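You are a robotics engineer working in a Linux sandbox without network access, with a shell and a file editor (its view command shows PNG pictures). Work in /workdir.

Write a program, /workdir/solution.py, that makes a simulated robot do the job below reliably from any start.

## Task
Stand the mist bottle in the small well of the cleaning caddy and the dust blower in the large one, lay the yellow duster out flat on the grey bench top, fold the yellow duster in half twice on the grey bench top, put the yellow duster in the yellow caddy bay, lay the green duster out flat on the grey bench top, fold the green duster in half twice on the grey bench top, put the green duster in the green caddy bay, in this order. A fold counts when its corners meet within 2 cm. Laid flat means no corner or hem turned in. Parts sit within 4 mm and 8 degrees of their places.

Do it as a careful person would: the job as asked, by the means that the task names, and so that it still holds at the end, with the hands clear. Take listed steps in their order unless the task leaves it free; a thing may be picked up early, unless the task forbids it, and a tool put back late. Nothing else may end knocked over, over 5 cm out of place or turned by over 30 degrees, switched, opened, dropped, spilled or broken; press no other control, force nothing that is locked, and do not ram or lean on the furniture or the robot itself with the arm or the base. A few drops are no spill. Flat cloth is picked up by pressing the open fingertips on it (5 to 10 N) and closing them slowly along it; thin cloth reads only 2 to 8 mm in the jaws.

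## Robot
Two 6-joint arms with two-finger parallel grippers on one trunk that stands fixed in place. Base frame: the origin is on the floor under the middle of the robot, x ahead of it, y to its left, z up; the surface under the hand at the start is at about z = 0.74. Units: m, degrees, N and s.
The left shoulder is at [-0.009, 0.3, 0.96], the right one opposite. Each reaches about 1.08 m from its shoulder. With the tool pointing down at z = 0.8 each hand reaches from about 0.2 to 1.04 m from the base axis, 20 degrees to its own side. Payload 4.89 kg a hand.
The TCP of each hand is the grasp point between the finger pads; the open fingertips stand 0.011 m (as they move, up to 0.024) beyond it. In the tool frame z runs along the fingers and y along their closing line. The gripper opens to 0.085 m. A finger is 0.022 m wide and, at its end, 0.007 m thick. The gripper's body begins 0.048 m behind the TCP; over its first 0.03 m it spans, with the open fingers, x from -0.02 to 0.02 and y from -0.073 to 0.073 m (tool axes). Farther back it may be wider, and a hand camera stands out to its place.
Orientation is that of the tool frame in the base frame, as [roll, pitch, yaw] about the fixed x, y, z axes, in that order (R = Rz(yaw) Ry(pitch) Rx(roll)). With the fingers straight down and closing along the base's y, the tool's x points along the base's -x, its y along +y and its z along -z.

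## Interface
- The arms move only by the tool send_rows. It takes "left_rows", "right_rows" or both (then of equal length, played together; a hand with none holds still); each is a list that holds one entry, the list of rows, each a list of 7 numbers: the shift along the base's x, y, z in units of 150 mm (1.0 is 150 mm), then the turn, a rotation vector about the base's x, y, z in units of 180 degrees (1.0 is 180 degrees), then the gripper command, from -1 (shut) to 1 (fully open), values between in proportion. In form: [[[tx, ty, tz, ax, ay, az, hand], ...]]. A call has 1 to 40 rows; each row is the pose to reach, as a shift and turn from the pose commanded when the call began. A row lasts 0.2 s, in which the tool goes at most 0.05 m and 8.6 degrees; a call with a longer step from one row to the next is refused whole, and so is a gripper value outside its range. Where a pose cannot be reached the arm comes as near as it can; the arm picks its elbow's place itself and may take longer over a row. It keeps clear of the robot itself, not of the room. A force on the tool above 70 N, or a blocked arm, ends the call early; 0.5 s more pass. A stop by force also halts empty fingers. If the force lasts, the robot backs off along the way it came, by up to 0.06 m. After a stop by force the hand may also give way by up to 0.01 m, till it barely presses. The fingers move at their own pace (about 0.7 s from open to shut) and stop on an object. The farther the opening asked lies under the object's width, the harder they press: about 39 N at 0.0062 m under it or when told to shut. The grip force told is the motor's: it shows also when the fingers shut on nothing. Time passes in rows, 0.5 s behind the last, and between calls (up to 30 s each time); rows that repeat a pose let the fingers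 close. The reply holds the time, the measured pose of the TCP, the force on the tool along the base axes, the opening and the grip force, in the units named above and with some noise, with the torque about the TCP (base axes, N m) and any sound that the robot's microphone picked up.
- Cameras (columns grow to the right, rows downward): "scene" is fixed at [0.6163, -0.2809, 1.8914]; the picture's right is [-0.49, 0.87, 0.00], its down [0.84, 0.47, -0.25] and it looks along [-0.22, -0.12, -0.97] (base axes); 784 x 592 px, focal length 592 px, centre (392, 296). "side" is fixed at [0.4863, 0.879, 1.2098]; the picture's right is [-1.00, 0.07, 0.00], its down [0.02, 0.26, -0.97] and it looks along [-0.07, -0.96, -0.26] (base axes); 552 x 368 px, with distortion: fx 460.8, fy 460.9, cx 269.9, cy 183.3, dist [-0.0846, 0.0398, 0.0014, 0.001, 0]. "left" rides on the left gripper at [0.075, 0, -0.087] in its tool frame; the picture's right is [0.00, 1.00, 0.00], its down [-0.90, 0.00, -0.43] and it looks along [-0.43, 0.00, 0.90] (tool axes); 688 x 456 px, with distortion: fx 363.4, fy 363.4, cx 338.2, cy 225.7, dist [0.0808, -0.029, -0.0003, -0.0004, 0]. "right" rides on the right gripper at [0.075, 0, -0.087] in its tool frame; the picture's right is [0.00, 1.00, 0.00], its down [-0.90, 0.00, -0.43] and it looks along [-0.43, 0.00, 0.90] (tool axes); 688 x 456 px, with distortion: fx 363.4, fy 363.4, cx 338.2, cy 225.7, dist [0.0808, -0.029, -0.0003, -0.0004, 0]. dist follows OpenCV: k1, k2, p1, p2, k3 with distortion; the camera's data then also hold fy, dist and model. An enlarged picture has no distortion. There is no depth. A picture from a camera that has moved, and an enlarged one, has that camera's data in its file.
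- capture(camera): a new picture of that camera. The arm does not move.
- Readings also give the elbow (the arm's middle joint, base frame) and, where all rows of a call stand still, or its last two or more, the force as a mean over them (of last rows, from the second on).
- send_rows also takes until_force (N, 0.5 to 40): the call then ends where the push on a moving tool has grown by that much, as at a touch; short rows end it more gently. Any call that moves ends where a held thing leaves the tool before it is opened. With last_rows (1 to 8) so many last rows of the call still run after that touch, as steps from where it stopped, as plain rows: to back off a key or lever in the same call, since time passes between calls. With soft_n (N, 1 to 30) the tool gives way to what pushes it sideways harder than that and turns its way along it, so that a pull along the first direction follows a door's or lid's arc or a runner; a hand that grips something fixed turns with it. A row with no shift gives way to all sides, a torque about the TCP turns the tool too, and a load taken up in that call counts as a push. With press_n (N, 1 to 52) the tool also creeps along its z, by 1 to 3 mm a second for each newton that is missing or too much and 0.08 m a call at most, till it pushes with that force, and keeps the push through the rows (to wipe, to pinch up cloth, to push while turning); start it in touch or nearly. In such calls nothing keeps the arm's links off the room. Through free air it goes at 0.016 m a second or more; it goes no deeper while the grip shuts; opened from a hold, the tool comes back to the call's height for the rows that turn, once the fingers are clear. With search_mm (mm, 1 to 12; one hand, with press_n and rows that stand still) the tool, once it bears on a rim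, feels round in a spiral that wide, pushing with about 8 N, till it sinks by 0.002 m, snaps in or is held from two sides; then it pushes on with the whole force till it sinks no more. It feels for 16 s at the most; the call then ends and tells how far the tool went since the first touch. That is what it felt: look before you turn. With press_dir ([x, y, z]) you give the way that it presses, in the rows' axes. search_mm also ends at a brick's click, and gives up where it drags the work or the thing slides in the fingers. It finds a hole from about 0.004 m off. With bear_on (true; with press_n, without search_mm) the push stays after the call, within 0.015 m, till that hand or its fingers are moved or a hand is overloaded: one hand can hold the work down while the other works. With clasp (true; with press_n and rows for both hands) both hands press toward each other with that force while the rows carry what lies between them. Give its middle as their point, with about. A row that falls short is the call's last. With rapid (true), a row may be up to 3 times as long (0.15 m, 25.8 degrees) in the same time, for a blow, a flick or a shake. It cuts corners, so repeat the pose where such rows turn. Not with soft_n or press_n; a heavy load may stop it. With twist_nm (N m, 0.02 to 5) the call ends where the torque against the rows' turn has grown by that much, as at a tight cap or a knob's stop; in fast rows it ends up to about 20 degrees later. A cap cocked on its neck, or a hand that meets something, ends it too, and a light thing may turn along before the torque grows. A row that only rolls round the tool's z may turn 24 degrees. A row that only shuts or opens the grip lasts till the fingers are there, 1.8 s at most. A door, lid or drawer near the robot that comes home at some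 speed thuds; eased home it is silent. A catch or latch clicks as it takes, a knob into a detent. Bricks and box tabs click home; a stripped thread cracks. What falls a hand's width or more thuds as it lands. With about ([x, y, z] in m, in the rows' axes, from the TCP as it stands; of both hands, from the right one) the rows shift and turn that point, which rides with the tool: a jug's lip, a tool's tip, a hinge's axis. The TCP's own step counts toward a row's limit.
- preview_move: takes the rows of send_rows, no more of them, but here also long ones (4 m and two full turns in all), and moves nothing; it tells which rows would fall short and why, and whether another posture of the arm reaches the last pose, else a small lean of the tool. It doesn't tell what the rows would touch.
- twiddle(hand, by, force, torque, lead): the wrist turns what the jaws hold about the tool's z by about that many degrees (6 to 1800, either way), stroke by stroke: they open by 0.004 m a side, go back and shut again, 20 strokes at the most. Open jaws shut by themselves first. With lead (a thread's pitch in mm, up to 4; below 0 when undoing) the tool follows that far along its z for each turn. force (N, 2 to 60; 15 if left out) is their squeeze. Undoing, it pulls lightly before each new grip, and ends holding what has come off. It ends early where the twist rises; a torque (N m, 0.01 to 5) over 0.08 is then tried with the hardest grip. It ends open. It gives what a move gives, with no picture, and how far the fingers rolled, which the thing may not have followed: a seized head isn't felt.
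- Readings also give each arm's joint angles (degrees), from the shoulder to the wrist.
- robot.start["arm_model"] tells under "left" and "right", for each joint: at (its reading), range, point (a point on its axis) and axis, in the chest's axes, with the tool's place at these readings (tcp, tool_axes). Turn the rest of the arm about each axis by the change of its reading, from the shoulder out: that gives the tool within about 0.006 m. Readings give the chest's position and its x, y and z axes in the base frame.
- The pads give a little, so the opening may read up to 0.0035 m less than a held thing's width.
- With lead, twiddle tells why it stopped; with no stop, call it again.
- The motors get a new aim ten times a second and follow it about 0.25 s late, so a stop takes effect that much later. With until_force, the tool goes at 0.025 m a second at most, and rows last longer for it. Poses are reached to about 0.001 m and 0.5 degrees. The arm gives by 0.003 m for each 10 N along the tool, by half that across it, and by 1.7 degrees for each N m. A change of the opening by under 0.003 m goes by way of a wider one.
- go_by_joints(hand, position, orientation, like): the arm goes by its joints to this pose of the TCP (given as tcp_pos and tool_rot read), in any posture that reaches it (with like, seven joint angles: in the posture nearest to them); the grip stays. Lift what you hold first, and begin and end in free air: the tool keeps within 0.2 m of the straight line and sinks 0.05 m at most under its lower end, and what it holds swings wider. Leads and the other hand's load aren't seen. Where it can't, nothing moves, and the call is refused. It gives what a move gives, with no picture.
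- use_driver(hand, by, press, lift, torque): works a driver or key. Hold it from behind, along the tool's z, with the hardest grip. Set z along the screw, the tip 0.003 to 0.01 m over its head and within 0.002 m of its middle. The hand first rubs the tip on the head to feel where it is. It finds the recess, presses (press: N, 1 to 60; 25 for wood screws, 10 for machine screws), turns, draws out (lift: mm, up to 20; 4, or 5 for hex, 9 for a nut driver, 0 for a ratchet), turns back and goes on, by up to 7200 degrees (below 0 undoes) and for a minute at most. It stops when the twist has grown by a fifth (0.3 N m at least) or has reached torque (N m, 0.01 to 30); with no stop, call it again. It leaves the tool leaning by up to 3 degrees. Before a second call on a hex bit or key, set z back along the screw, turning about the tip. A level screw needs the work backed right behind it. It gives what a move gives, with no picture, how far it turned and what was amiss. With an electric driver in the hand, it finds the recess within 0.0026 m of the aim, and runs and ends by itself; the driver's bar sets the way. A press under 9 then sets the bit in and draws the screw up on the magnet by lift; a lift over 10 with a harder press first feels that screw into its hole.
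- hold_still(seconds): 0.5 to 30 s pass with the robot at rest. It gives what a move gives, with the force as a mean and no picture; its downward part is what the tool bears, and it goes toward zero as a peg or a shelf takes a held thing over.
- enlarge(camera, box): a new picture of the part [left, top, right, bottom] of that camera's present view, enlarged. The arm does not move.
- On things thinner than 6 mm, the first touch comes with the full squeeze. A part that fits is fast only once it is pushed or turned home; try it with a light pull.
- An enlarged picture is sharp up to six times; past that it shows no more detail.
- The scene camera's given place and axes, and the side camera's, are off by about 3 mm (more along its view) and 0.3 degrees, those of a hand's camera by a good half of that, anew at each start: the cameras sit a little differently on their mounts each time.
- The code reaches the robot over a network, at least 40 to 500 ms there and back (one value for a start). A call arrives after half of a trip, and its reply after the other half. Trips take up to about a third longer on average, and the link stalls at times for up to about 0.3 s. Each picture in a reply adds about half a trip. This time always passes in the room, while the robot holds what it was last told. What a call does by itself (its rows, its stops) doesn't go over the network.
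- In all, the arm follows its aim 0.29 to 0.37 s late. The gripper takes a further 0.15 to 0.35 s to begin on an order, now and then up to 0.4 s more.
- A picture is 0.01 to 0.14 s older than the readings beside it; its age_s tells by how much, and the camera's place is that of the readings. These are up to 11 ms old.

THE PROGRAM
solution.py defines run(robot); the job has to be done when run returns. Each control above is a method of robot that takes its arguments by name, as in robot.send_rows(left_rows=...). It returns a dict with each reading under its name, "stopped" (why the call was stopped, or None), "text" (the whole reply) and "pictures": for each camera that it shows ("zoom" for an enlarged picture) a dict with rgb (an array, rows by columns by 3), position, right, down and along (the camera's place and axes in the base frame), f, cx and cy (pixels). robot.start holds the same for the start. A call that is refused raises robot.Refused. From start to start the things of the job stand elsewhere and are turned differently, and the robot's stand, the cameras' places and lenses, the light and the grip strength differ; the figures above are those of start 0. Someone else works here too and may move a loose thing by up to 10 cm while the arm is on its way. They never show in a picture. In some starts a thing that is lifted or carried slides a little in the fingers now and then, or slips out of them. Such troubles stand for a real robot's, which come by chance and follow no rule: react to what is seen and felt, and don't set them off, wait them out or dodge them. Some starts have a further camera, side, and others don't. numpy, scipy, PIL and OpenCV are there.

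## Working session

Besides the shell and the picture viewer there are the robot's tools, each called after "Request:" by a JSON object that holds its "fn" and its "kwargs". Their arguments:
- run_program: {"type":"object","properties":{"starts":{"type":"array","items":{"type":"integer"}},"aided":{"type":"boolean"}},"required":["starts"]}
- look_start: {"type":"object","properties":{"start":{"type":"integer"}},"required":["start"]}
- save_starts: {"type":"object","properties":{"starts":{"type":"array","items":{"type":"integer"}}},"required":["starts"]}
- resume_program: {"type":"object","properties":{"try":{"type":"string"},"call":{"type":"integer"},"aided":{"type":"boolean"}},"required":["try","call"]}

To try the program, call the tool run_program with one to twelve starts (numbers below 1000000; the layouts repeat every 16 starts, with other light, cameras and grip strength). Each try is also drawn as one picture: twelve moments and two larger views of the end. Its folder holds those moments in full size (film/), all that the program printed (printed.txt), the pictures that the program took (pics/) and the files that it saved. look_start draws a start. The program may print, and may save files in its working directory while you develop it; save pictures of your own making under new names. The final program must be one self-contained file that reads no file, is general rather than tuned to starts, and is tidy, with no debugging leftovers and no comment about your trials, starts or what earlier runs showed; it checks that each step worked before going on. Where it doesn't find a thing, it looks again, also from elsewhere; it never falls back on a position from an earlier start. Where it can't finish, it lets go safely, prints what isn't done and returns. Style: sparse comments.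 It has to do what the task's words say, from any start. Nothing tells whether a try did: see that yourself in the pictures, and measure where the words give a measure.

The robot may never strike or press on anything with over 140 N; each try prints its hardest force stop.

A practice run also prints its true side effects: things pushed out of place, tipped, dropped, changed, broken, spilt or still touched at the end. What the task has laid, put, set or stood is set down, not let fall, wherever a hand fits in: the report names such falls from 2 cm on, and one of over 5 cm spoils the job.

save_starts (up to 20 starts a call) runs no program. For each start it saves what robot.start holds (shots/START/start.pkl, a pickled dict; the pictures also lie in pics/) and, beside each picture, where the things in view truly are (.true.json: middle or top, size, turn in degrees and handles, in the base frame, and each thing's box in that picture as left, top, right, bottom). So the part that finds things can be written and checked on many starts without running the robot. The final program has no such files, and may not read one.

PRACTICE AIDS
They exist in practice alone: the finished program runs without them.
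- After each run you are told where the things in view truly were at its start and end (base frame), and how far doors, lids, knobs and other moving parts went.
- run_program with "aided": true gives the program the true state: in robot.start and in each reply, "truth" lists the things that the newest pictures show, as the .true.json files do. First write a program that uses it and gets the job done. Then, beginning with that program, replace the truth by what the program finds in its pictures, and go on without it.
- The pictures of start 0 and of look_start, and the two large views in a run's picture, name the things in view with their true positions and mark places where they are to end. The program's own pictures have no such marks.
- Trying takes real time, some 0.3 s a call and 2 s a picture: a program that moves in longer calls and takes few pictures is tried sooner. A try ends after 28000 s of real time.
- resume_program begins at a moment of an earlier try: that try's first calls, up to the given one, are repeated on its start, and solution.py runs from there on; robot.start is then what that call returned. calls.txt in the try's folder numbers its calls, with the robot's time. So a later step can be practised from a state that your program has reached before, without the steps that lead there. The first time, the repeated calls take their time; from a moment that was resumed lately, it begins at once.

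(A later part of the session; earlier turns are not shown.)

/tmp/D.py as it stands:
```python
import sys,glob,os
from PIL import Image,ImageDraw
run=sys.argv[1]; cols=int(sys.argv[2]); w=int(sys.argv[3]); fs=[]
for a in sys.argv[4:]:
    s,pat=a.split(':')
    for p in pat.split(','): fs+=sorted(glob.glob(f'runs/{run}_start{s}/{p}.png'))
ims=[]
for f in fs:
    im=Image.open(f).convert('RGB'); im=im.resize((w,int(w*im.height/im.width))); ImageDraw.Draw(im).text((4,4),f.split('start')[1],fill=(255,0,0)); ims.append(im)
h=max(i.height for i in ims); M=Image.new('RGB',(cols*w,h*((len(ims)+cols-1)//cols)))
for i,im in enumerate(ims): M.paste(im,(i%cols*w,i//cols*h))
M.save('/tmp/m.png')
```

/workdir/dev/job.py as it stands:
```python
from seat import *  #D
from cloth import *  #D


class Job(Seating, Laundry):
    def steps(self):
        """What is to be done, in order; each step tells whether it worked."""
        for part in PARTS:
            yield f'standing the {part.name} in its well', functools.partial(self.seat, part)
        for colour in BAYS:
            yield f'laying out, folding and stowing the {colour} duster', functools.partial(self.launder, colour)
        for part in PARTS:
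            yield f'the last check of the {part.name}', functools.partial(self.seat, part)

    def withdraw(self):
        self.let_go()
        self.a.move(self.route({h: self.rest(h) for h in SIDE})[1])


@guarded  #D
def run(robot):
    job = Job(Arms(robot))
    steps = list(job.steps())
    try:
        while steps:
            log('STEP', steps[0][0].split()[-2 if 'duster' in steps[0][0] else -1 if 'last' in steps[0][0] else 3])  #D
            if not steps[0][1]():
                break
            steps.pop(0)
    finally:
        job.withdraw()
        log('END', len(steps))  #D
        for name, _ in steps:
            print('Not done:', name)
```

View /tmp/m1.png

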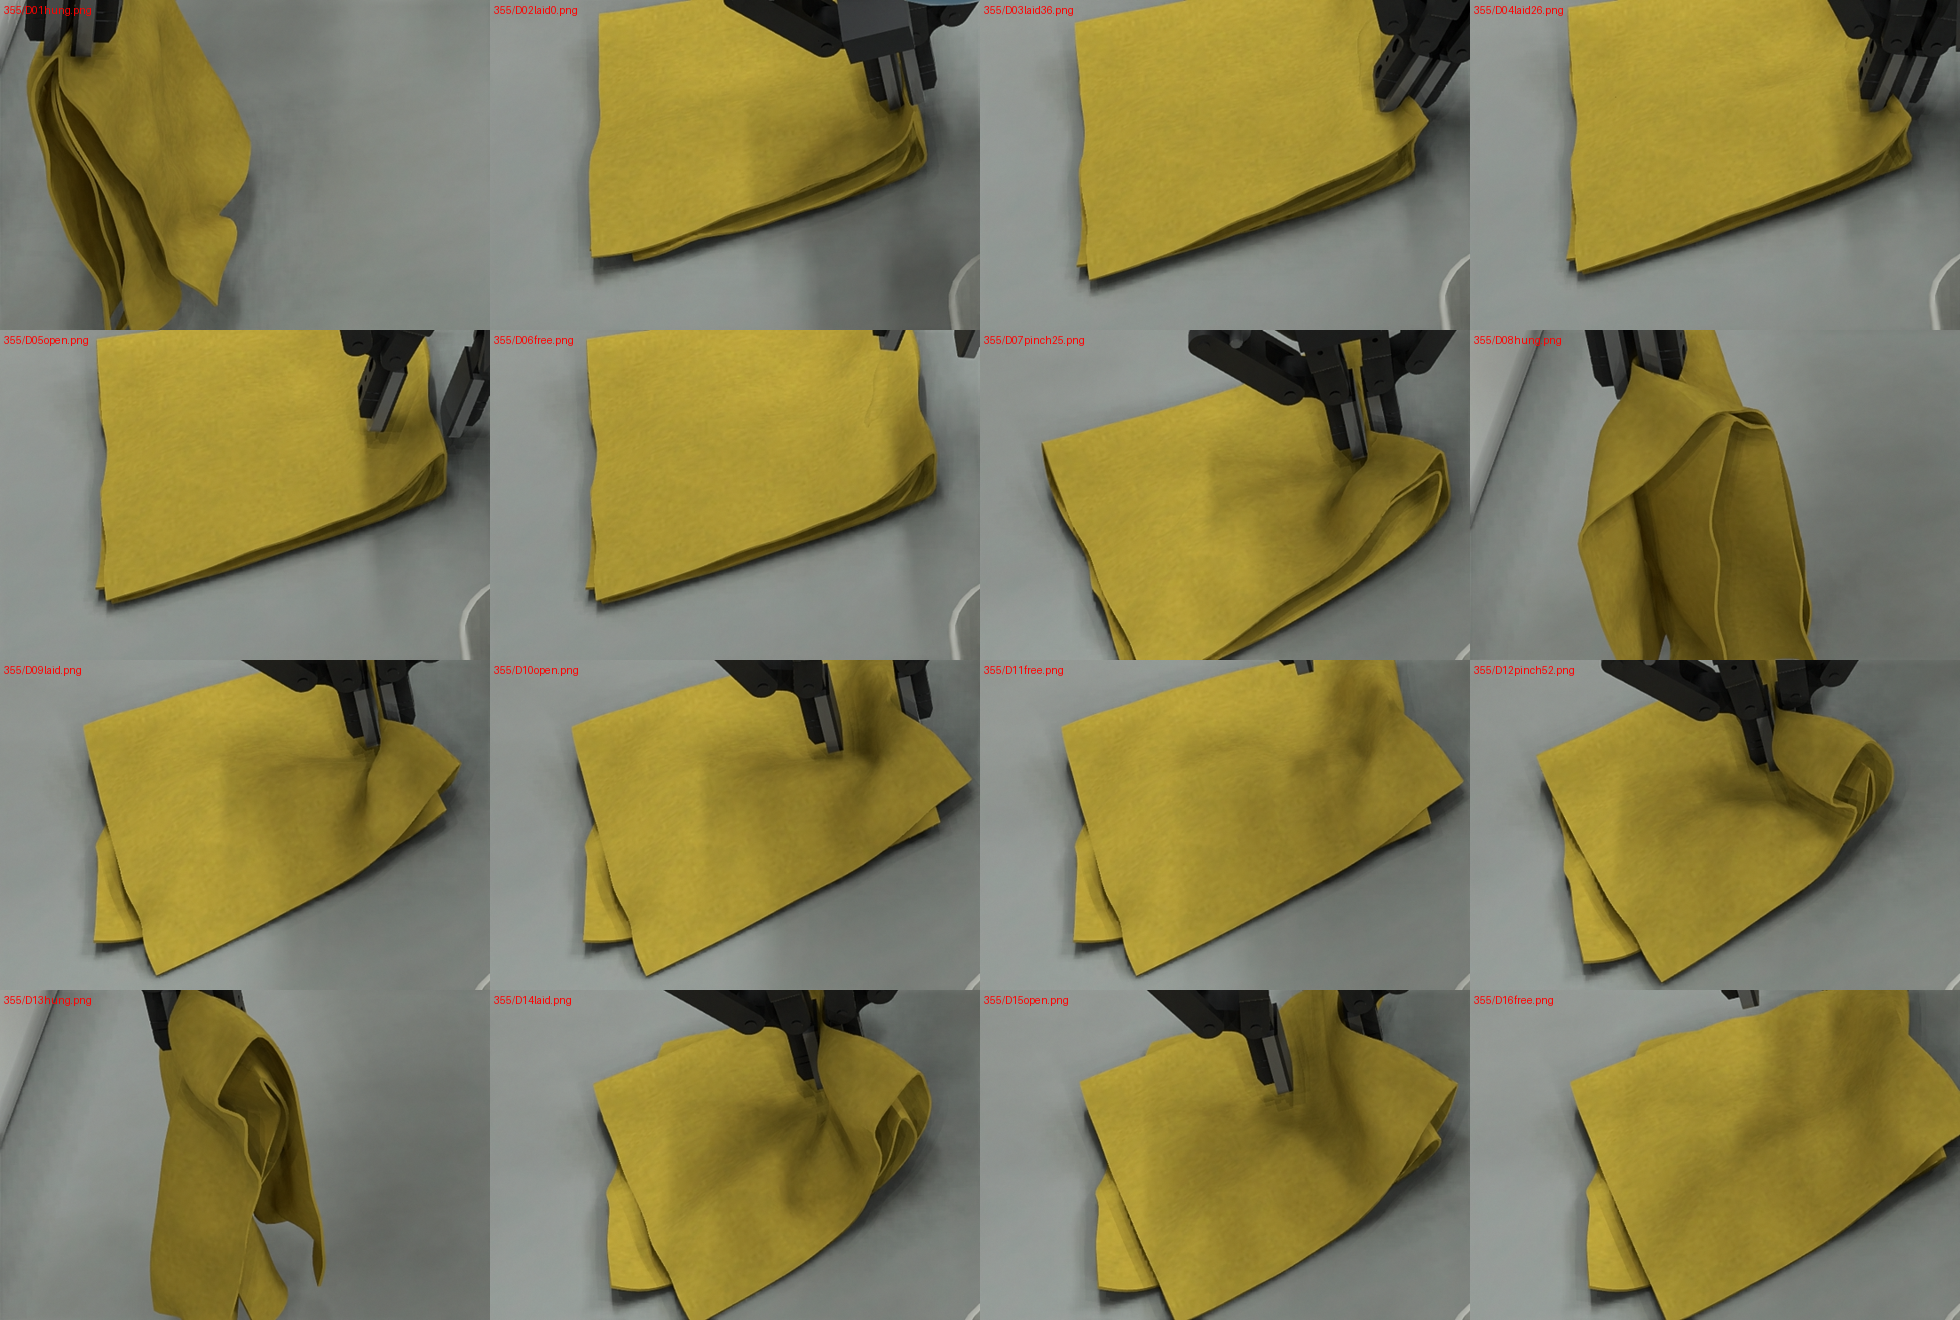

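View /tmp/m.png

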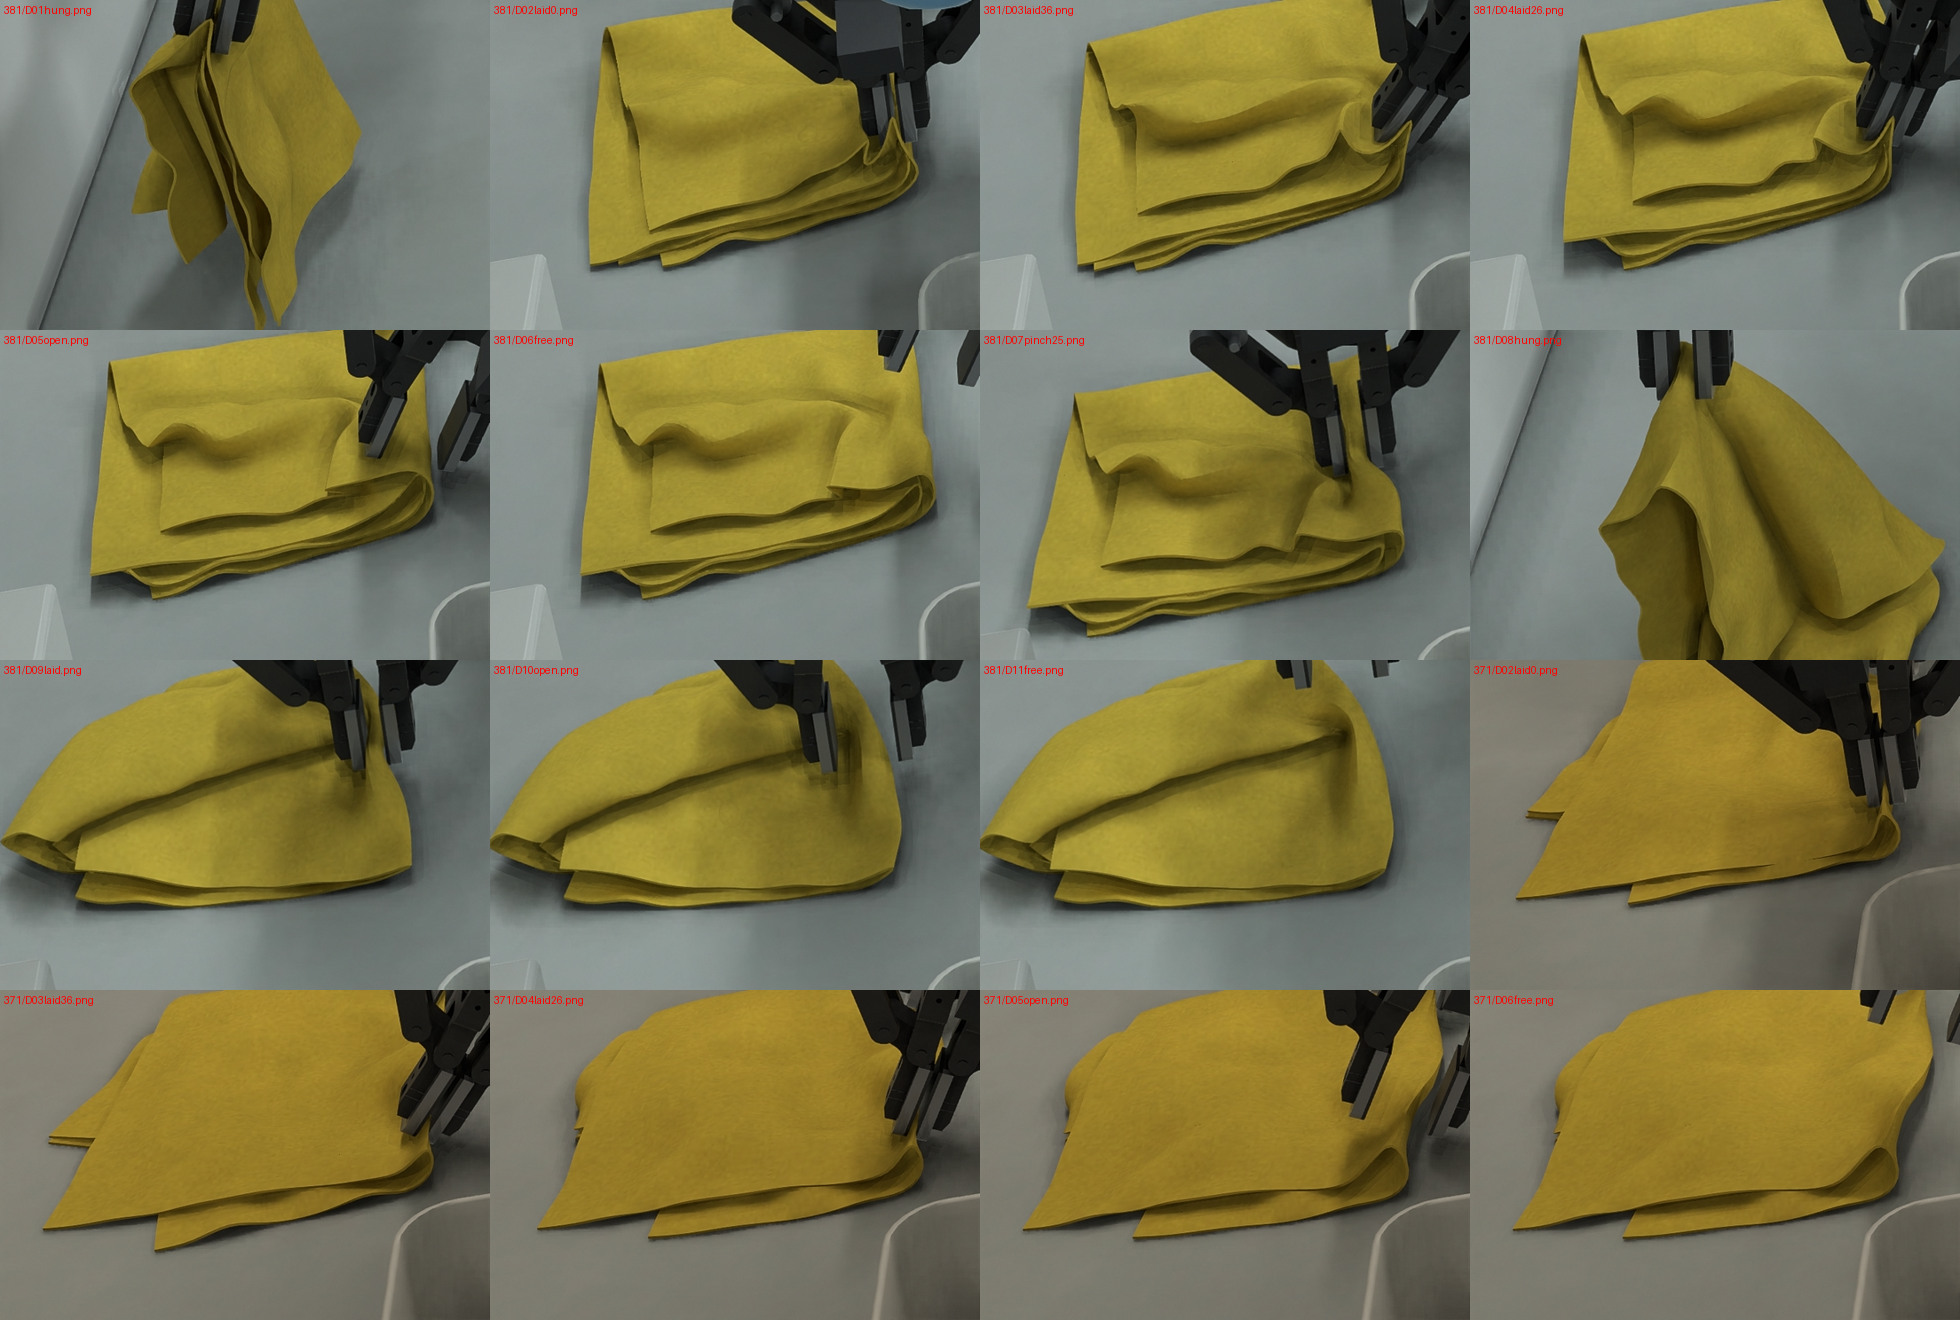

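```bash
cd /workdir; python3 /tmp/D.py 030 5 390 '358:D0[2-7]*,D09*,D1[1-9]*,D2*' '355:D1[7-9]*,D2*'; for s in 352 354 355 358 361 368 370 381; do echo $s $(grep -E "RELAY|pinched|hung" runs/030_start$s/log.txt | grep -A1 RELAY | cut -c1-140 | awk '{printf "%s ", $0}' | sed -E 's/ +/ /g' | grep -oE "RELAY [0-9.]+ [0-9]+|w=?[0-9.]+|width [0-9.]+"); done; grep -E "RELAY|pinched|pressed|closed" runs/030_start355/log.txt | tail -22 | cut -c1-170; grep -n "BAY\b\|WELL" dev/sight.py dev/lib.py dev/seat.py | head -20
```

```text
352 RELAY 0.025 9 w=0.0035
354 RELAY 0.036 9 w=0.0039
355 RELAY 0.025 16 w=0.0032 RELAY 0.052 16 w=0.0038 RELAY 0.036 16 w=0.0031
358 RELAY 0.025 9 w=0.0044 RELAY 0.052 9 w=0.006 RELAY 0.036 9 w=0.0072
361 RELAY 0.025 16 w=0.0041 RELAY 0.052 16 w=0.0066 RELAY 0.036 16 w=0.0036
368 RELAY 0.036 9 w=0.0032 RELAY 0.025 9 w=0.0038 RELAY 0.052 9 w=0.0031
370 RELAY 0.052 9 w=0.0076 RELAY 0.036 9 w=0.0036 RELAY 0.025 9 w=0.0036
381 RELAY 0.025 16 w=0.0089
[216|1052|c103] closed left [0.8381, -0.0333, 0.7662] [179.6, -0.8, 11.7] F[-0.8, 2.9, 26.8] w=0.0051 ff=11.1
[216|1052|c103] closed right [0.7327, -0.0548, 0.7669] [-179.9, 29.0, -168.5] F[1.8, -0.1, 22.6] w=0.0045 ff=4.8
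[218|1067|c104] pinched left [0.8386, -0.0338, 0.7665] [179.6, -0.8, 11.7] F[0.06, -0.2, 1.81] w=0.0024 ff=39.7
[218|1067|c104] pinched right [0.7344, -0.0542, 0.767] [-179.5, 29.1, -168.4] F[0.11, -0.02, 2.11] w=0.0023 ff=40.4
[229|1114|c110] pressed left [0.8325, -0.0329, 0.7637] [-180.0, -0.5, 11.3] F[-2.57, 1.04, 23.5] w=0.0432 ff=5.0
[229|1114|c110] pressed right [0.7299, -0.0558, 0.7644] [-179.9, 28.1, -168.7] F[-11.11, -3.06, 20.23] w=0.0438 ff=4.9
[232|1129|c111] closed left [0.8343, -0.0332, 0.7659] [179.7, -0.5, 11.4] F[-0.8, -2.3, 26.5] w=0.0023 ff=39.9
[232|1129|c111] closed right [0.7316, -0.0544, 0.7664] [179.9, 28.8, -168.7] F[-8.8, 0.2, 26.4] w=0.0053 ff=4.4
[235|1152|c112] pinched left [0.8344, -0.0333, 0.7659] [179.8, -0.4, 11.4] F[-2.17, -1.29, 28.5] w=0.0023 ff=39.6
[235|1152|c112] pinched right [0.7329, -0.0541, 0.7664] [180.0, 28.2, -168.7] F[-0.02, -0.15, 1.32] w=0.0025 ff=40.0
[280|1402|c134] RELAY 0.025 16
[286|1422|c137] pressed right [0.7348, -0.0366, 0.7637] [-179.2, -0.2, -89.4] F[2.76, -0.76, 13.69] w=0.0399 ff=3.3
[288|1435|c138] closed right [0.7517, -0.036, 0.7669] [-179.6, -0.1, -89.1] F[-4.6, 0.8, 18.4] w=0.0048 ff=8.6
[291|1449|c139] pinched right [0.7519, -0.0363, 0.7684] [-179.5, -0.1, -89.1] F[0.09, 0.15, 2.3] w=0.0032 ff=39.7
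[318|1535|c156] RELAY 0.052 16
[324|1551|c159] pressed right [0.7535, -0.0615, 0.7581] [-178.8, 0.0, -86.3] F[2.54, 0.17, 13.37] w=0.0671 ff=5.7
[327|1571|c160] closed right [0.784, -0.059, 0.7661] [-179.7, 0.0, -86.4] F[-3.8, 0.4, 18.0] w=0.0107 ff=36.6
[330|1593|c161] pinched right [0.7838, -0.0592, 0.7677] [-179.6, 0.0, -86.3] F[-0.35, -0.04, 2.13] w=0.0038 ff=30.9
[356|1705|c178] RELAY 0.036 16
[363|1718|c181] pressed right [0.7393, -0.0442, 0.7614] [-179.2, 0.1, -82.9] F[3.06, 0.47, 14.1] w=0.0507 ff=3.8
[366|1735|c182] closed right [0.7618, -0.0407, 0.7672] [-179.9, 0.1, -82.9] F[-3.2, -0.9, 21.5] w=0.0031 ff=39.8
[366|1735|c182] pinched right [0.7618, -0.0407, 0.7672] [-179.9, 0.1, -82.9] F[-3.2, -0.9, 21.5] w=0.0031 ff=39.8
dev/sight.py:5:BAY = (0.194, 0.196)
dev/sight.py:165:CADDY = Shape([(colour, cuboid(wall, FLOOR)) for colour, middle in BAYS.items() for wall in frame(middle, BAY, 0, RIM, 0.004)]
dev/sight.py:218:    layers = [(overhead(pictures, RIM - 0.004, functools.partial(streaks, colour=colour)), border(middle, np.subtract(BAY, 0.004)))
```

View /tmp/m.png

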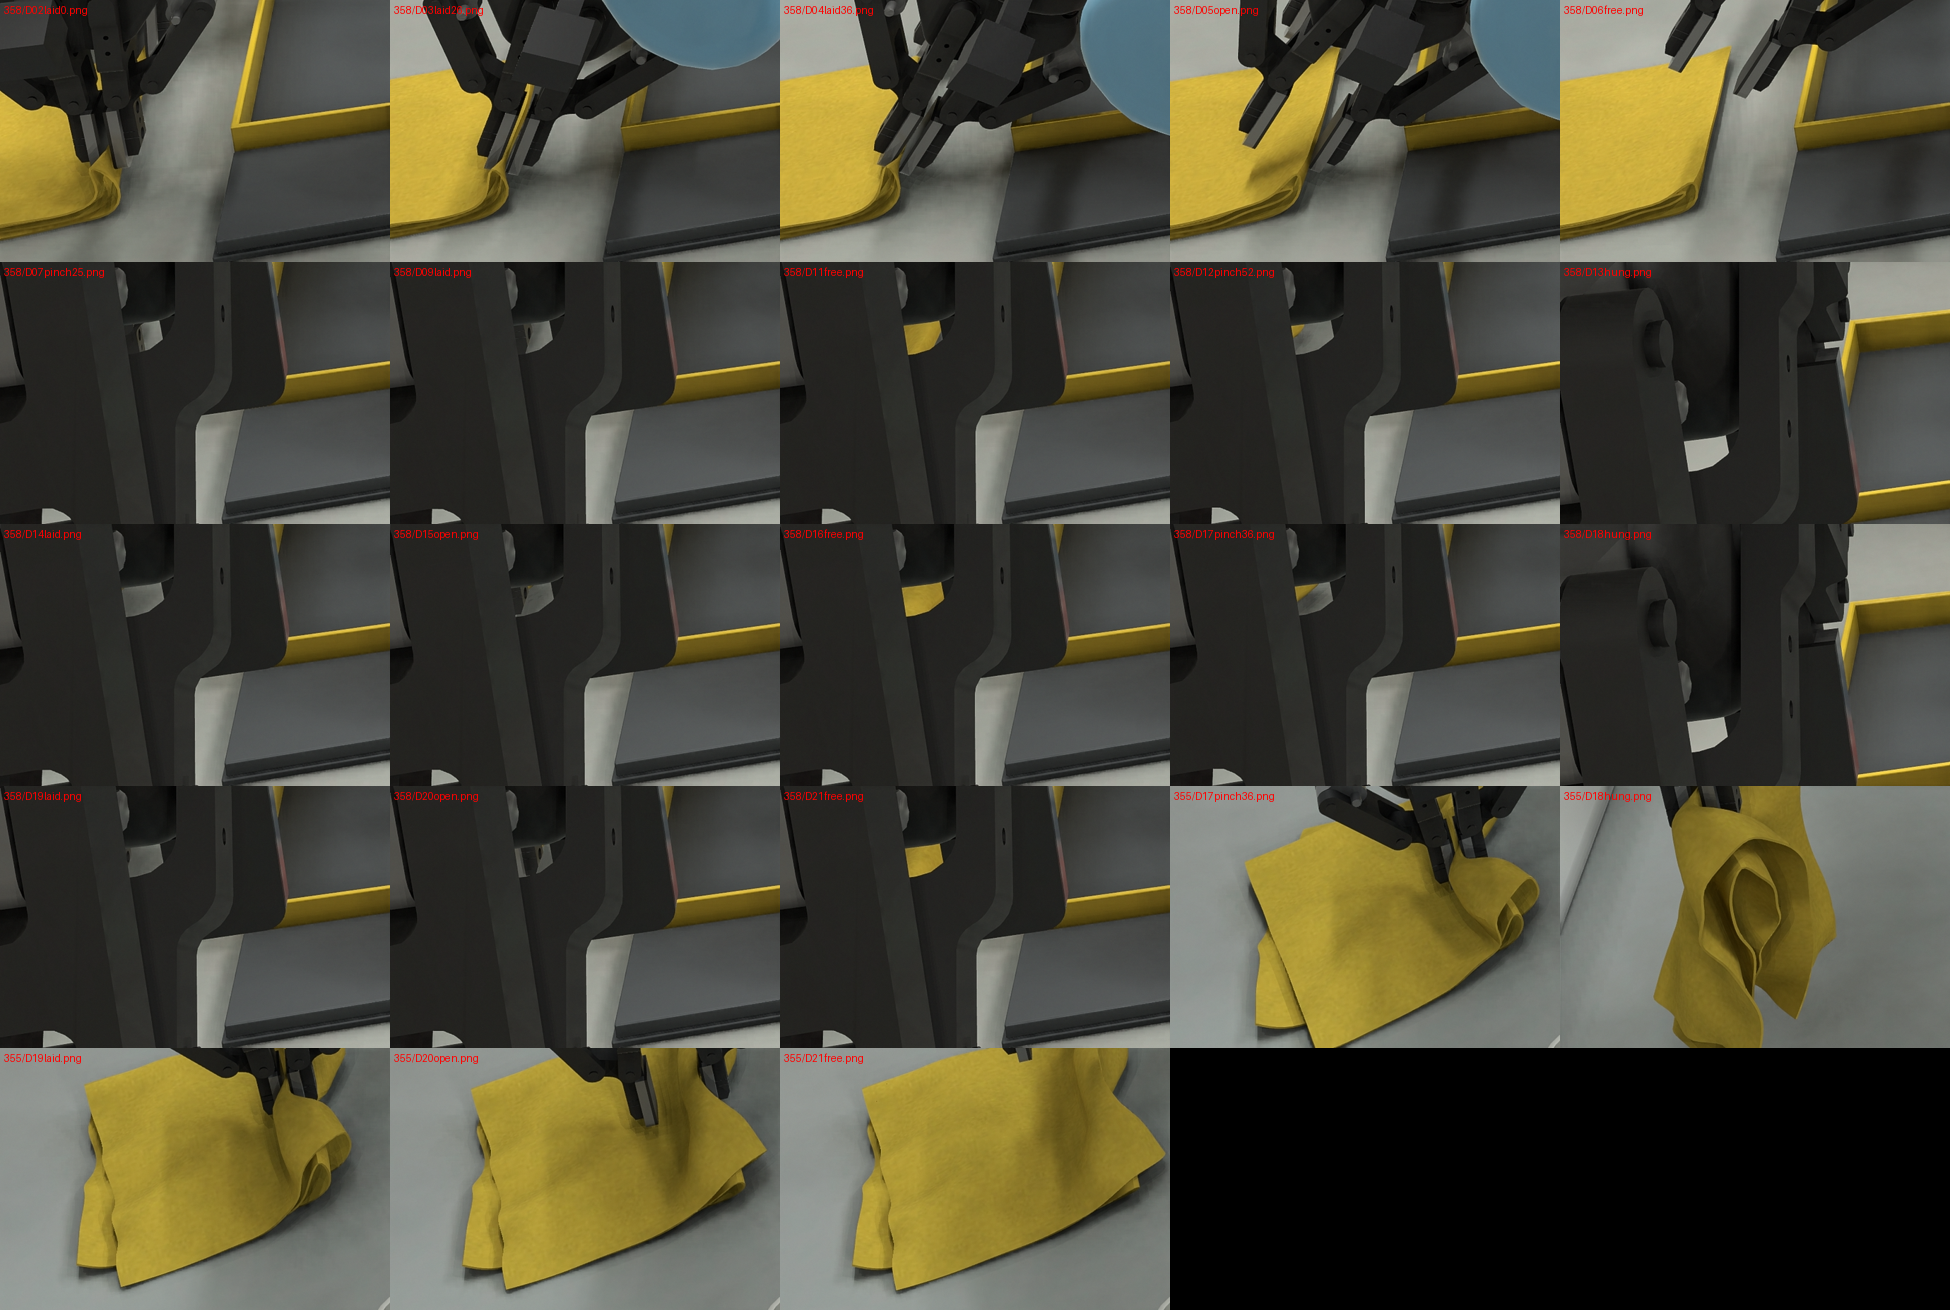

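```bash
cd /workdir; ls runs | sed 's/_start.*//' | uniq -c | tr '\n' ' '; echo; grep -n "def " dev/cloth_old.py | tr '\n' ' ' ; echo; grep -n '"""' dev/cloth_old.py | cut -c1-170 | head -40; for r in 003 004 005 006 007 008 009 010 011 012; do f=$(ls -d runs/${r}_* | head -1); echo "== $f $(wc -l < $f/solution.py) $(grep -oE 'def [a-z_0-9]+' $f/solution.py | tr '\n' ' ' | cut -c1-250)"; done
```

```text
      1 002       1 003       4 004       8 005       1 006       1 007       1 008       1 009       1 010       1 011      12 012      10 013      12 014      12 015       6 016      12 017      12 018      12 019      12 020       8 021       8 022      12 023      12 024      12 025       1 026       1 027      12 028      12 029      12 030 
10:def ramp(x, zero, one): 14:def find_corners(o): 27:def find_hems(o): 44:def quadrilateral(xy): 54:    def __init__(self, robot, cx, cy, boxes=()): 62:    def rise(self, hand, z): 68:    def park(self, hand): 71:    def look(self, colour, y=None, half=0.25, name=None, hand=None): 96:    def mark(self, marks, text): 100:    def room(self, balls): 103:    def stances(self, hand, choices, opening=0.05, z=FELT): 118:    def plan_pair(self, first, second): 136:    def pinch(self, plan, opening=0.05, press=7, n=9, z=FELT, tall=0.06): 155:    def check(self, hands, stopped=None): 159:    def carry(self, ways, **options): 162:    def unpinch(self, ways, opening=0.05, press=4, n=7): 169:    def tips(self, hand): 172:    def held(self, hand, q, R): 177:    def trail(self, hand, d, length=0.40): 194:    def spread(self, plan, out): 205:        def pair(c, d, f=1.0, upright=False): 217:        def through(*steps): 240:    def leaning(self, hand, points, toward): 246:    def smooth(self, pinner, pin, strokes, press=3, hold=10): 265:    def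 iron(self, o): 284:    def spot(self, o, i, sense, corner): 294:    def step(self, r, rng): 342:def setup(robot): 358:def from_tub(w, m): 
15:    """(quality, index, tip, ways along both sides) for each sharp point of an outline."""
28:    """(length, first index, last index, share that is thin) for each stretch of single hem."""
104:        """Ways for a hand to pinch: (cost, middle, way to the finger that stays, orientation, balls)."""
173:        """The pose that puts the shut fingertips at q."""
178:        """Hang what one hand holds and draw it out along the bench."""
195:        """Hang what two hands hold, draw it taut, and lay it down with the held side leading."""
247:        """One hand holds the cloth down while the other's fingertips stroke it."""
285:        """Places to pinch the hem that leaves outline point i: (middle, way to the inner finger, cost)."""
== runs/003_start0 19 def run def rep 
== runs/004_start0 21 def run def rep 
== runs/005_start1 48 def run def rep def pinch def hang_and_lay 
== runs/006_start17 32 def run def both 
== runs/007_start17 31 def run def both 
== runs/008_start17 30 def run def both 
== runs/009_start17 20 def run def cycle 
== runs/010_start17 10 def run 
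== runs/011_start17 40 def run def both 
== runs/012_start0  bash: runs/012_start0/solution.py: No such file or directory
grep: runs/012_start0/solution.py: No such file or directory
```

```bash
cd /workdir; for r in 013 014 016 017 019 021 025 026 027 028; do f=$(ls -d runs/${r}_* | head -1); echo "== $f"; cat $f/solution.py | grep -vE "^import|^from|^@" | cut -c1-210 | head -30; done | head -150
```

```text
== runs/013_start0
def run(robot):
    w,T=setup(robot); S=start_no(); rng=np.random.default_rng(S)
    w.order=[(0,2,1),(2,0,1),(1,2,0)][S%3]
    from_tub(w,np.array(T['yellow duster']['centre']))
    for k in range(7):
        r=w.look('yellow')
        if k==6 or time.time()-T0>900: break
        try:
            if w.step(r,rng): break
        except Slip as e:
            log('SLIP',e,state(w.a,'left'),state(w.a,'right'))
            w.a.move({h:[(None,None,1.0)] for h in SIDE})
== runs/014_start0
def run(robot):
    w,T=setup(robot); S=start_no(); a=w.a
    k=[0,3,4,12,13,1,11,15,16,19,20,29].index(S)
    P.update(opening=(0.035,0.05)[k%2],foot=(0.015,0.024)[k//2%2],tilt1=40,tilt2=(0,0,35)[k%3],two=k//4%2==0 if k<8 else k%2==0,limit=1000,peek=peeker(robot,a))
    log({k:v for k,v in P.items() if k!='peek'})
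    from_tub(w,np.array(T['yellow duster']['centre']))
    v=w.flatten('yellow',9)
    if v is None:
        v=w.look('yellow')
        if v.area<0.8*SIZE**2: return
    w.fold(v,0,2,vec(w.near+0.1,w.mid,0),vec(-1,0,0),P['tilt1'])
    v=w.look('yellow')
    try: w.fold(v,1,1+P['two'],vec(w.near+0.14,w.mid-0.1,0),vec(0,-1,0),P['tilt2'])
    except Mishap as e:
        log('MISHAP',e)
        if 'reach' not in str(e): raise
        w.fold(v,1,1,vec(w.near+0.14,w.mid-0.1,0),vec(0,-1,0),P['tilt2'])
    v=w.look('yellow')
    bay=at(T['yellow caddy bay']['top'],0)
    w.stow(v,bay)
    w.travel({'right':[(at(bay-vec(0.03,0,0),1.0),down(),1.0)]},hold=2)
    save('B.png',a.see('right').rgb)
== runs/016_start10
def shot(a,h,name,points=None):
    p=a.see(h) if points is None else a.zoom(h,points)
    pickle.dump((p.data,TRUTH[0]),open(name+'.pkl','wb')); save(name+'.png',p.rgb)
def aim(h,target,dist,yaw,pitch):
    R=down(yaw,pitch-25.5); along=R@unit(vec(-.43,0,.9))
    return target-along*dist-R@vec(.075,0,-.087),R,1.0
def run(robot):
    a=Arms(robot); T={}
    import glob
    for f in glob.glob(f'/workdir/shots/{start_no() % 16}/pics/*.true.json'):
        for t in json.load(open(f))['things']: T[t['name']]=t
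    a.move({'left':[(at(a.pos('left'),1.2),),(vec(.36,.15,1.2),down(),1.0)],'right':[(at(a.pos('right'),1.2),),(vec(.36,-.45,1.2),down(),1.0)]},hold=2)
    log(state(a,'left'),state(a,'right'),a.now['left_elbow'],a.now['right_elbow'])
    shot(a,'left','S_left'); shot(a,'right','S_right')
    a.move({'left':[(vec(.45,.4,1.15),down(),1.0)]})
    cx,cy,_=T['grey bench top']['top']
    box=lambda c,r:[c+vec(x,y,z)*r for x in(-1,1) for y in(-1,1) for z in(-1,1)]
    c=vec(cx-0.16,cy+0.072,0.76)
    a.move({'right':[aim('right',c-vec(0.03,0,0),0.42,0,10)]},hold=2); shot(a,'right','C')
    c=vec(cx-0.27,cy+0.17,0.76)
    a.move({'right':[aim('right',c,0.3,0,5)]},hold=2); shot(a,'right','W0',box(c,0.06))
    a.move({'right':[aim('right',c,0.36,70,45)]},hold=2); shot(a,'right','W1',box(c,0.06))
    for n in ('mist bottle','dust blower'):
        c=np.array(T[n]['centre'])
        for k,yaw in enumerate((-25,55)):
            p,R,g=aim('right',c,0.33,yaw,40)
            a.move({'right':[(at(a.pos('right'),1.03),),(at(p,1.03),R),(p,R,g)]},hold=2); shot(a,'right',n[5]+n[6]+str(k),box(c,0.05))
== runs/017_start48
def shot(a,h,name,points=None):
    p=a.see(h) if points is None else a.zoom(h,points)
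    pickle.dump((p.data,TRUTH[0]),open(name+'.pkl','wb')); save(name+'.png',p.rgb)
def aim(target,dist,yaw,pitch):
    R=down(yaw,pitch-25.5); along=R@unit(vec(-.43,0,.9))
    return target-along*dist-R@vec(.075,0,-.087),R,1.0
def run(robot):
    w,T=setup(robot); a=w.a; P['limit']=2700; P['tilt2']=20; P['peek']=peeker(robot,a)
    cx,cy,_=T['grey bench top']['top']
    bays=[at(T[n]['top'],0) for n in ('yellow caddy bay','green caddy bay')]
    bays=[b for b in bays if all(np.abs(b[:2]-T[n]['centre'][:2]).max()>0.11 for n in ('mist bottle','dust blower') if n in T)]
    for k,colour in enumerate(('yellow','green')):
        log('STEP',colour)
        for _ in range(3):
            try: w.fetch(colour,np.array(T[colour+' duster']['centre'])); break
            except Mishap as e: log('MISHAP',e); w.let_go()
        for _ in range(3):
            if time.time()-T0>P['limit']: return
            w.spun=False
            v=w.flatten(colour)
            if not v: return
            try:
                w.first_fold(v); v=w.look(colour)
                kind=('V13','PP')[(start_no()//2+k)%2]; log('FOLD',kind)
                w.second_fold(v,kind); v=w.look(colour)
                c=at(v.middle,TOP)
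                w.travel({'left':[aim(c,0.33,-70,52)],'right':w.rest('right')},hold=2)
                shot(a,'left',f'F{w.n:02d}',[c+vec(x,y,0)*0.09 for x in(-1,1) for y in(-1,1)])
                if k==0: 
                    w.stow(v,bays[0]); w.survey(colour,bays[0][:2]-0.13,bays[0][:2]+0.13)
== runs/019_start112
def shot(a,h,name,points=None):
    p=a.see(h) if points is None else a.zoom(h,points)
    pickle.dump((p.data,TRUTH[0]),open(name+'.pkl','wb')); save(name+'.png',p.rgb)
def aim(target,dist,yaw,pitch):
    R=down(yaw,pitch-25.5); along=R@unit(vec(-.43,0,.9))
    return target-along*dist-R@vec(.075,0,-.087),R,1.0
def close(w,name,c,dist,yaw,pitch,half):
    try:
        w.travel({'left':[aim(c,dist,yaw,pitch)],'right':w.rest('right')},hold=2)
    except Mishap as e: log('noview',e)
    shot(w.a,'left',f'{name}{w.n:02d}',[c+vec(x,y,0)*half for x in(-1,1) for y in(-1,1)])
def run(robot):
    w,T=setup(robot); a=w.a; P['limit']=1900; P['tilt2']=25; P['peek']=peeker(robot,a)
    cx,cy,_=T['grey bench top']['top']
    bays=[at(T[n]['top'],0) for n in ('yellow caddy bay','green caddy bay')]
    bays=[b for b in bays if all(np.abs(b[:2]-T[n]['centre'][:2]).max()>0.11 for n in ('mist bottle','dust blower') if n in T)]
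    colour='yellow'; place=np.array(T[colour+' duster']['centre']); toward=None
    for k in range(1 if os.environ.get('FAKE') else 6):
        if time.time()-T0>P['limit']-400: return
        log('STEP',colour)
        for _ in range(3*(place is not None)):
            try: w.fetch(colour,place,toward); break
            except Mishap as e: log('MISHAP',e); w.let_go()
        place=None
        v=w.flatten(colour)
        if not v: return
        try:
            var=(start_no()//16+k)%3; log('FOLD',var)
            w.first_fold(v,0.017 if var==0 else 0.010); v=w.look(colour)
            close(w,'E',v.halfway(v.facing(-SKEW),0)+UP*TOP,0.33,-71,55,0.06)
== runs/021_start160
def run(robot):
    a=Arms(robot); P=[]
    a.move({h:[(at(a.pos(h),1.2),)] for h in SIDE})
    for ys in ((0.33,-0.3),(0.03,-0.58)):
        a.move({h:[(vec(.33,y,1.2),down(),1.0)] for h,y in zip(SIDE,ys)},hold=2); log(state(a,'left'),state(a,'right'))
        P+=[a.see(h).data for h in SIDE]
    pickle.dump(P,open('O.pkl','wb'))
== runs/025_start240
def shot(a,h,name,c,half):
    p=a.zoom(h,[c+vec(x,y,0)*half for x in(-1,1) for y in(-1,1)]); save(name+'.png',p.rgb); pickle.dump(p.data,open(name+'.pkl','wb'))
def aim(target,dist,yaw,pitch):
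    R=down(yaw,pitch-25.5)
    return target-R@GAZE*dist-R@EYE,R,1.0
def close(w,name,c,yaws=(-90,-70,-110,-50),half=0.05):
    for pitch,yaw in itertools.product((40,30,20),yaws):
        goal={'left':[aim(c,0.3,yaw,pitch)],'right':w.rest('right')}
        if easy('left',*goal['left'][0][:2]) and w.route(goal)[0]>0:
            w.travel(goal,hold=2); return shot(w.a,'left',f'{name}{w.n:02d}',c,half)
    log('noview')
def mid_fold(self,v,opening=0.042):
    k = v.facing(SKEW)
    spine, edge = v.halfway(k, 0.0), v.halfway(k + 2, 0.0)
    u = unit(spine - edge); across = cross(u, UP)
```

```bash
cd /workdir; sed -n '14,75p' runs/025_start240/solution.py | cut -c1-230; echo ======; f=$(ls -d runs/028_* | head -1); sed -n '14,70p' $f/solution.py | cut -c1-230; echo =====; grep -n "def second_fold" -A32 dev/cloth_018.py | cut -c1-200
```

```text
def mid_fold(self,v,opening=0.042):
    k = v.facing(SKEW)
    spine, edge = v.halfway(k, 0.0), v.halfway(k + 2, 0.0)
    u = unit(spine - edge); across = cross(u, UP)
    spots = [Spot(spine - u * 0.013 - across * 0.004, across, 0, 0, -u * 0.13), Spot(edge + u * 0.014 - across * 0.004, across, 0, 0, u*0.01)]
    plan, course = self.folding(spots, across, vec(self.near + 0.075, self.mid, 0), way(180), 25, 0.05, opening)
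    self.mark(v, 'fold', plan); log('FOLD', 'M')
    self.pinch(plan, opening, force=22); log('CATCH', self.a.width('left'), self.a.width('right'))
    self.lay(plan, course)
@guarded
def run(robot):
    w=Job(Arms(robot)); S=start_no(); colour='yellow'; P['limit']=1750; log('STEP',colour); fake=os.environ.get('FAKE')
    for n in range(1 if fake else 9):
        if time.time()-T0>P['limit']-300: return
        P['light']=[(0.032,3.5),(0.038,2.5),(0.028,6)][(S+n)%3]
        v=w.flatten(colour,n>0)
        if not v: return
        try:
            w.first_fold(v); v=w.look(colour)
            if v.strip_gap()>0.035: log('REDO'); continue
            var=(S+2*n)%5
            if var==4:
                mid_fold(w,v); v=w.look(colour); close(w,'F',at(v.quad[v.facing(way(90))],TOP)); continue
            P.update(slant=(0,25)[var%2],force=(7,14)[var//2])
            w.second_fold(colour,v); v=w.look(colour); close(w,'F',at(v.quad[v.facing(way(180))],TOP)+vec(0.02,-0.015,0))
            if v.stack_gap()<0.04:
                w.stow(colour,v); w.stowed(colour,0.02)
                close(w,'G',w.bay(colour)+vec(-0.05,0.05,0),(-30,-10,-50,-70))
        except Mishap as e: log('MISHAP',e); w.let_go()
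======
TRIALS=[(0.042,0.015,7,0.006),(0.042,0.021,12,0.006),(0.042,0.015,7,0),(0.032,0.021,9,0.006),(0.055,0.021,9,0.006),(0.042,0.021,7,0.02),(0.042,0.021,7,0.006)]
@guarded
def run(robot):
    w=Job(Arms(robot)); a=w.a; S=start_no(); colour='yellow'; P['limit']=1900; log('STEP',colour); fake=os.environ.get('FAKE')
    def fold(v,setting,only):
        def hook(plan):
            P['outward']=P['trial']=False
            shot(a,'left',f'P{w.n:02d}',w.tips('left')+UP*0.012,0.022)
            if only:
                w.press(plan,5); o=P['opening']+0.004
                a.play({h:[(a.pos(h)+s.inner*0.0006*(-1)**i-a.rot(h)[:,2]*(tip(o*f)-tip(0)),a.rot(h),jaw(o*f)) for i,f in enumerate(np.linspace(0,1,8)[1:])] for h,s in plan.items()},press_n=5)
            return only
        P.update(zip(('opening','inset','force','pace'),setting),hook=hook,outward=True,trial=True)
        try:
            try: w.second_fold(v)
            except Mishap as e:
                if 'reach' not in str(e): raise
                log('inward'); P['outward']=False; w.second_fold(v)
        finally: P['outward']=P['trial']=False
    t=S*2
    for n in range(1 if fake else 9):
        if time.time()-T0>P['limit']-300: return
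        v=w.flatten(colour,n>0)
        if not v: return
        try:
            w.first_fold(v); v=w.look(colour)
            if v.strip_gap()>0.035: log('REDO'); continue
            for _ in range(4 if (S//16)%2==0 and not fake else 0):
                if time.time()-T0>P['limit']: return
                t+=1; fold(v,TRIALS[t%len(TRIALS)],True); v=w.look(colour)
                k=v.facing(SKEW)
                if v.sides[(k+2)%4]<SIZE-0.012:
                    p,q=v.quad[(k+2)%4],v.quad[(k+3)%4]; u=unit(q-p); i=cross(UP,u); d=(SIZE+0.006-v.sides[(k+2)%4])/2
                    w.stroke(v,[p+u*0.02+i*0.03,q-u*0.02+i*0.03],[-u*d,u*d],5); v=w.look(colour)
                if v.strip_gap()>0.045: break
            if v.strip_gap()>0.035: log('REDO'); continue
            fold(v,(0.042,(0.015,0.021)[(S+n)%2],9,0.006),False); v=w.look(colour); close(w,'F',at(v.quad[v.facing(way(90))],TOP)+vec(-0.01,-0.008,0))
            if v.stack_gap()<0.04:
                w.stow(colour,v); w.stowed(colour,0.02)
                close(w,'G',w.bay(colour)+vec(0.06,0.06,0))
        except Mishap as e: log('MISHAP',e); w.let_go()
=====
595:    def second_fold(self, v):
596-        k = v.facing(way(SKEW))
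597-        spine, edge = v.halfway(k, 0.0), v.halfway(k + 2, 0.0)
598-        u = unit(spine - edge)
599-        across = cross(u, UP)
600-        spots = [Spot(spine - u * 0.011, across, 0, 0), Spot(edge + u * 0.012, across, 0, 0, u * 0.33)]
601-        self.fold(v, spots, across, vec(self.near + 0.2, self.mid - 0.02, 0), way(SKEW - 90), P['tilt2'], 0.06)
602-
603-    def stow(self, v, bay, opening=0.065):
604-        k = v.facing(way(SKEW - 90))
605-        inner = cross(UP, unit(v.quad[(k + 1) % 4] - v.quad[k]))
606-        stance = self.stances('right', [Spot(v.halfway(k, 0.02), inner)], opening, FELT + 0.006)[0]
607-        self.mark(v, 'stow', {'right': stance})  #D
608-        self.pinch({'right': stance}, opening, FELT + 0.006, force=9)
609-        plan, ahead = {'right': stance._replace(middle=self.tips('right') * XY)}, vec(0, -1, 0)
610-        self.lay(self.laying(plan, wrap(90 - heading(inner)), bay + ahead * 0.045, ahead, 0.115, 0, TOP + 0.01, 0.0), ahead, 0)
611-
612-
613-def setup(robot):  #D
614-    import glob  #D
615-    T = {}  #D
616-    for f in glob.glob(f'/workdir/shots/{start_no() % 16}/pics/*.true.json'):  #D
617-        for t in json.load(open(f))['things']: T[t['name']] = t  #D
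618-    for t in robot.start.get('truth', []): T[t['name']] = t  #D
619-    cx, cy, _ = T['grey bench top']['top']; tub = T['cloth tub']  #D
620-    room = Room(walls=[block((cx + 0.89, 0), (1, 3), 0, 3)], tub=frame(tub['centre'], tub['size'][:2], tub['yaw'], 0.79, 0.015),  #D
621-                basket=[block((cx - 0.138, cy + 0.559), (0.45, 0.29), 0, 0.815), block((cx - 0.138, cy + 0.559), (0.38, 0.22), 0, 0.845)],  #D
622-                caddy=[b for x in (-1, 1) for b in frame((cx - 0.16 + x * 0.0965, cy + 0.035), (0.195, 0.195), 0, 0.766, 0.004)])  #D
623-    for n in ('mist bottle', 'dust blower'):  #D
624-        if n in T and T[n]['centre'][2] > 0.78: room[n] = [block(T[n]['centre'], (0, 0), 0, 0.865, 0.03)]  #D
625-    w = Laundry(Arms(robot), room, cx + 0.035, cx + 0.39, min(0.0, cy + 0.23))  #D
626-    return w, T  #D
```

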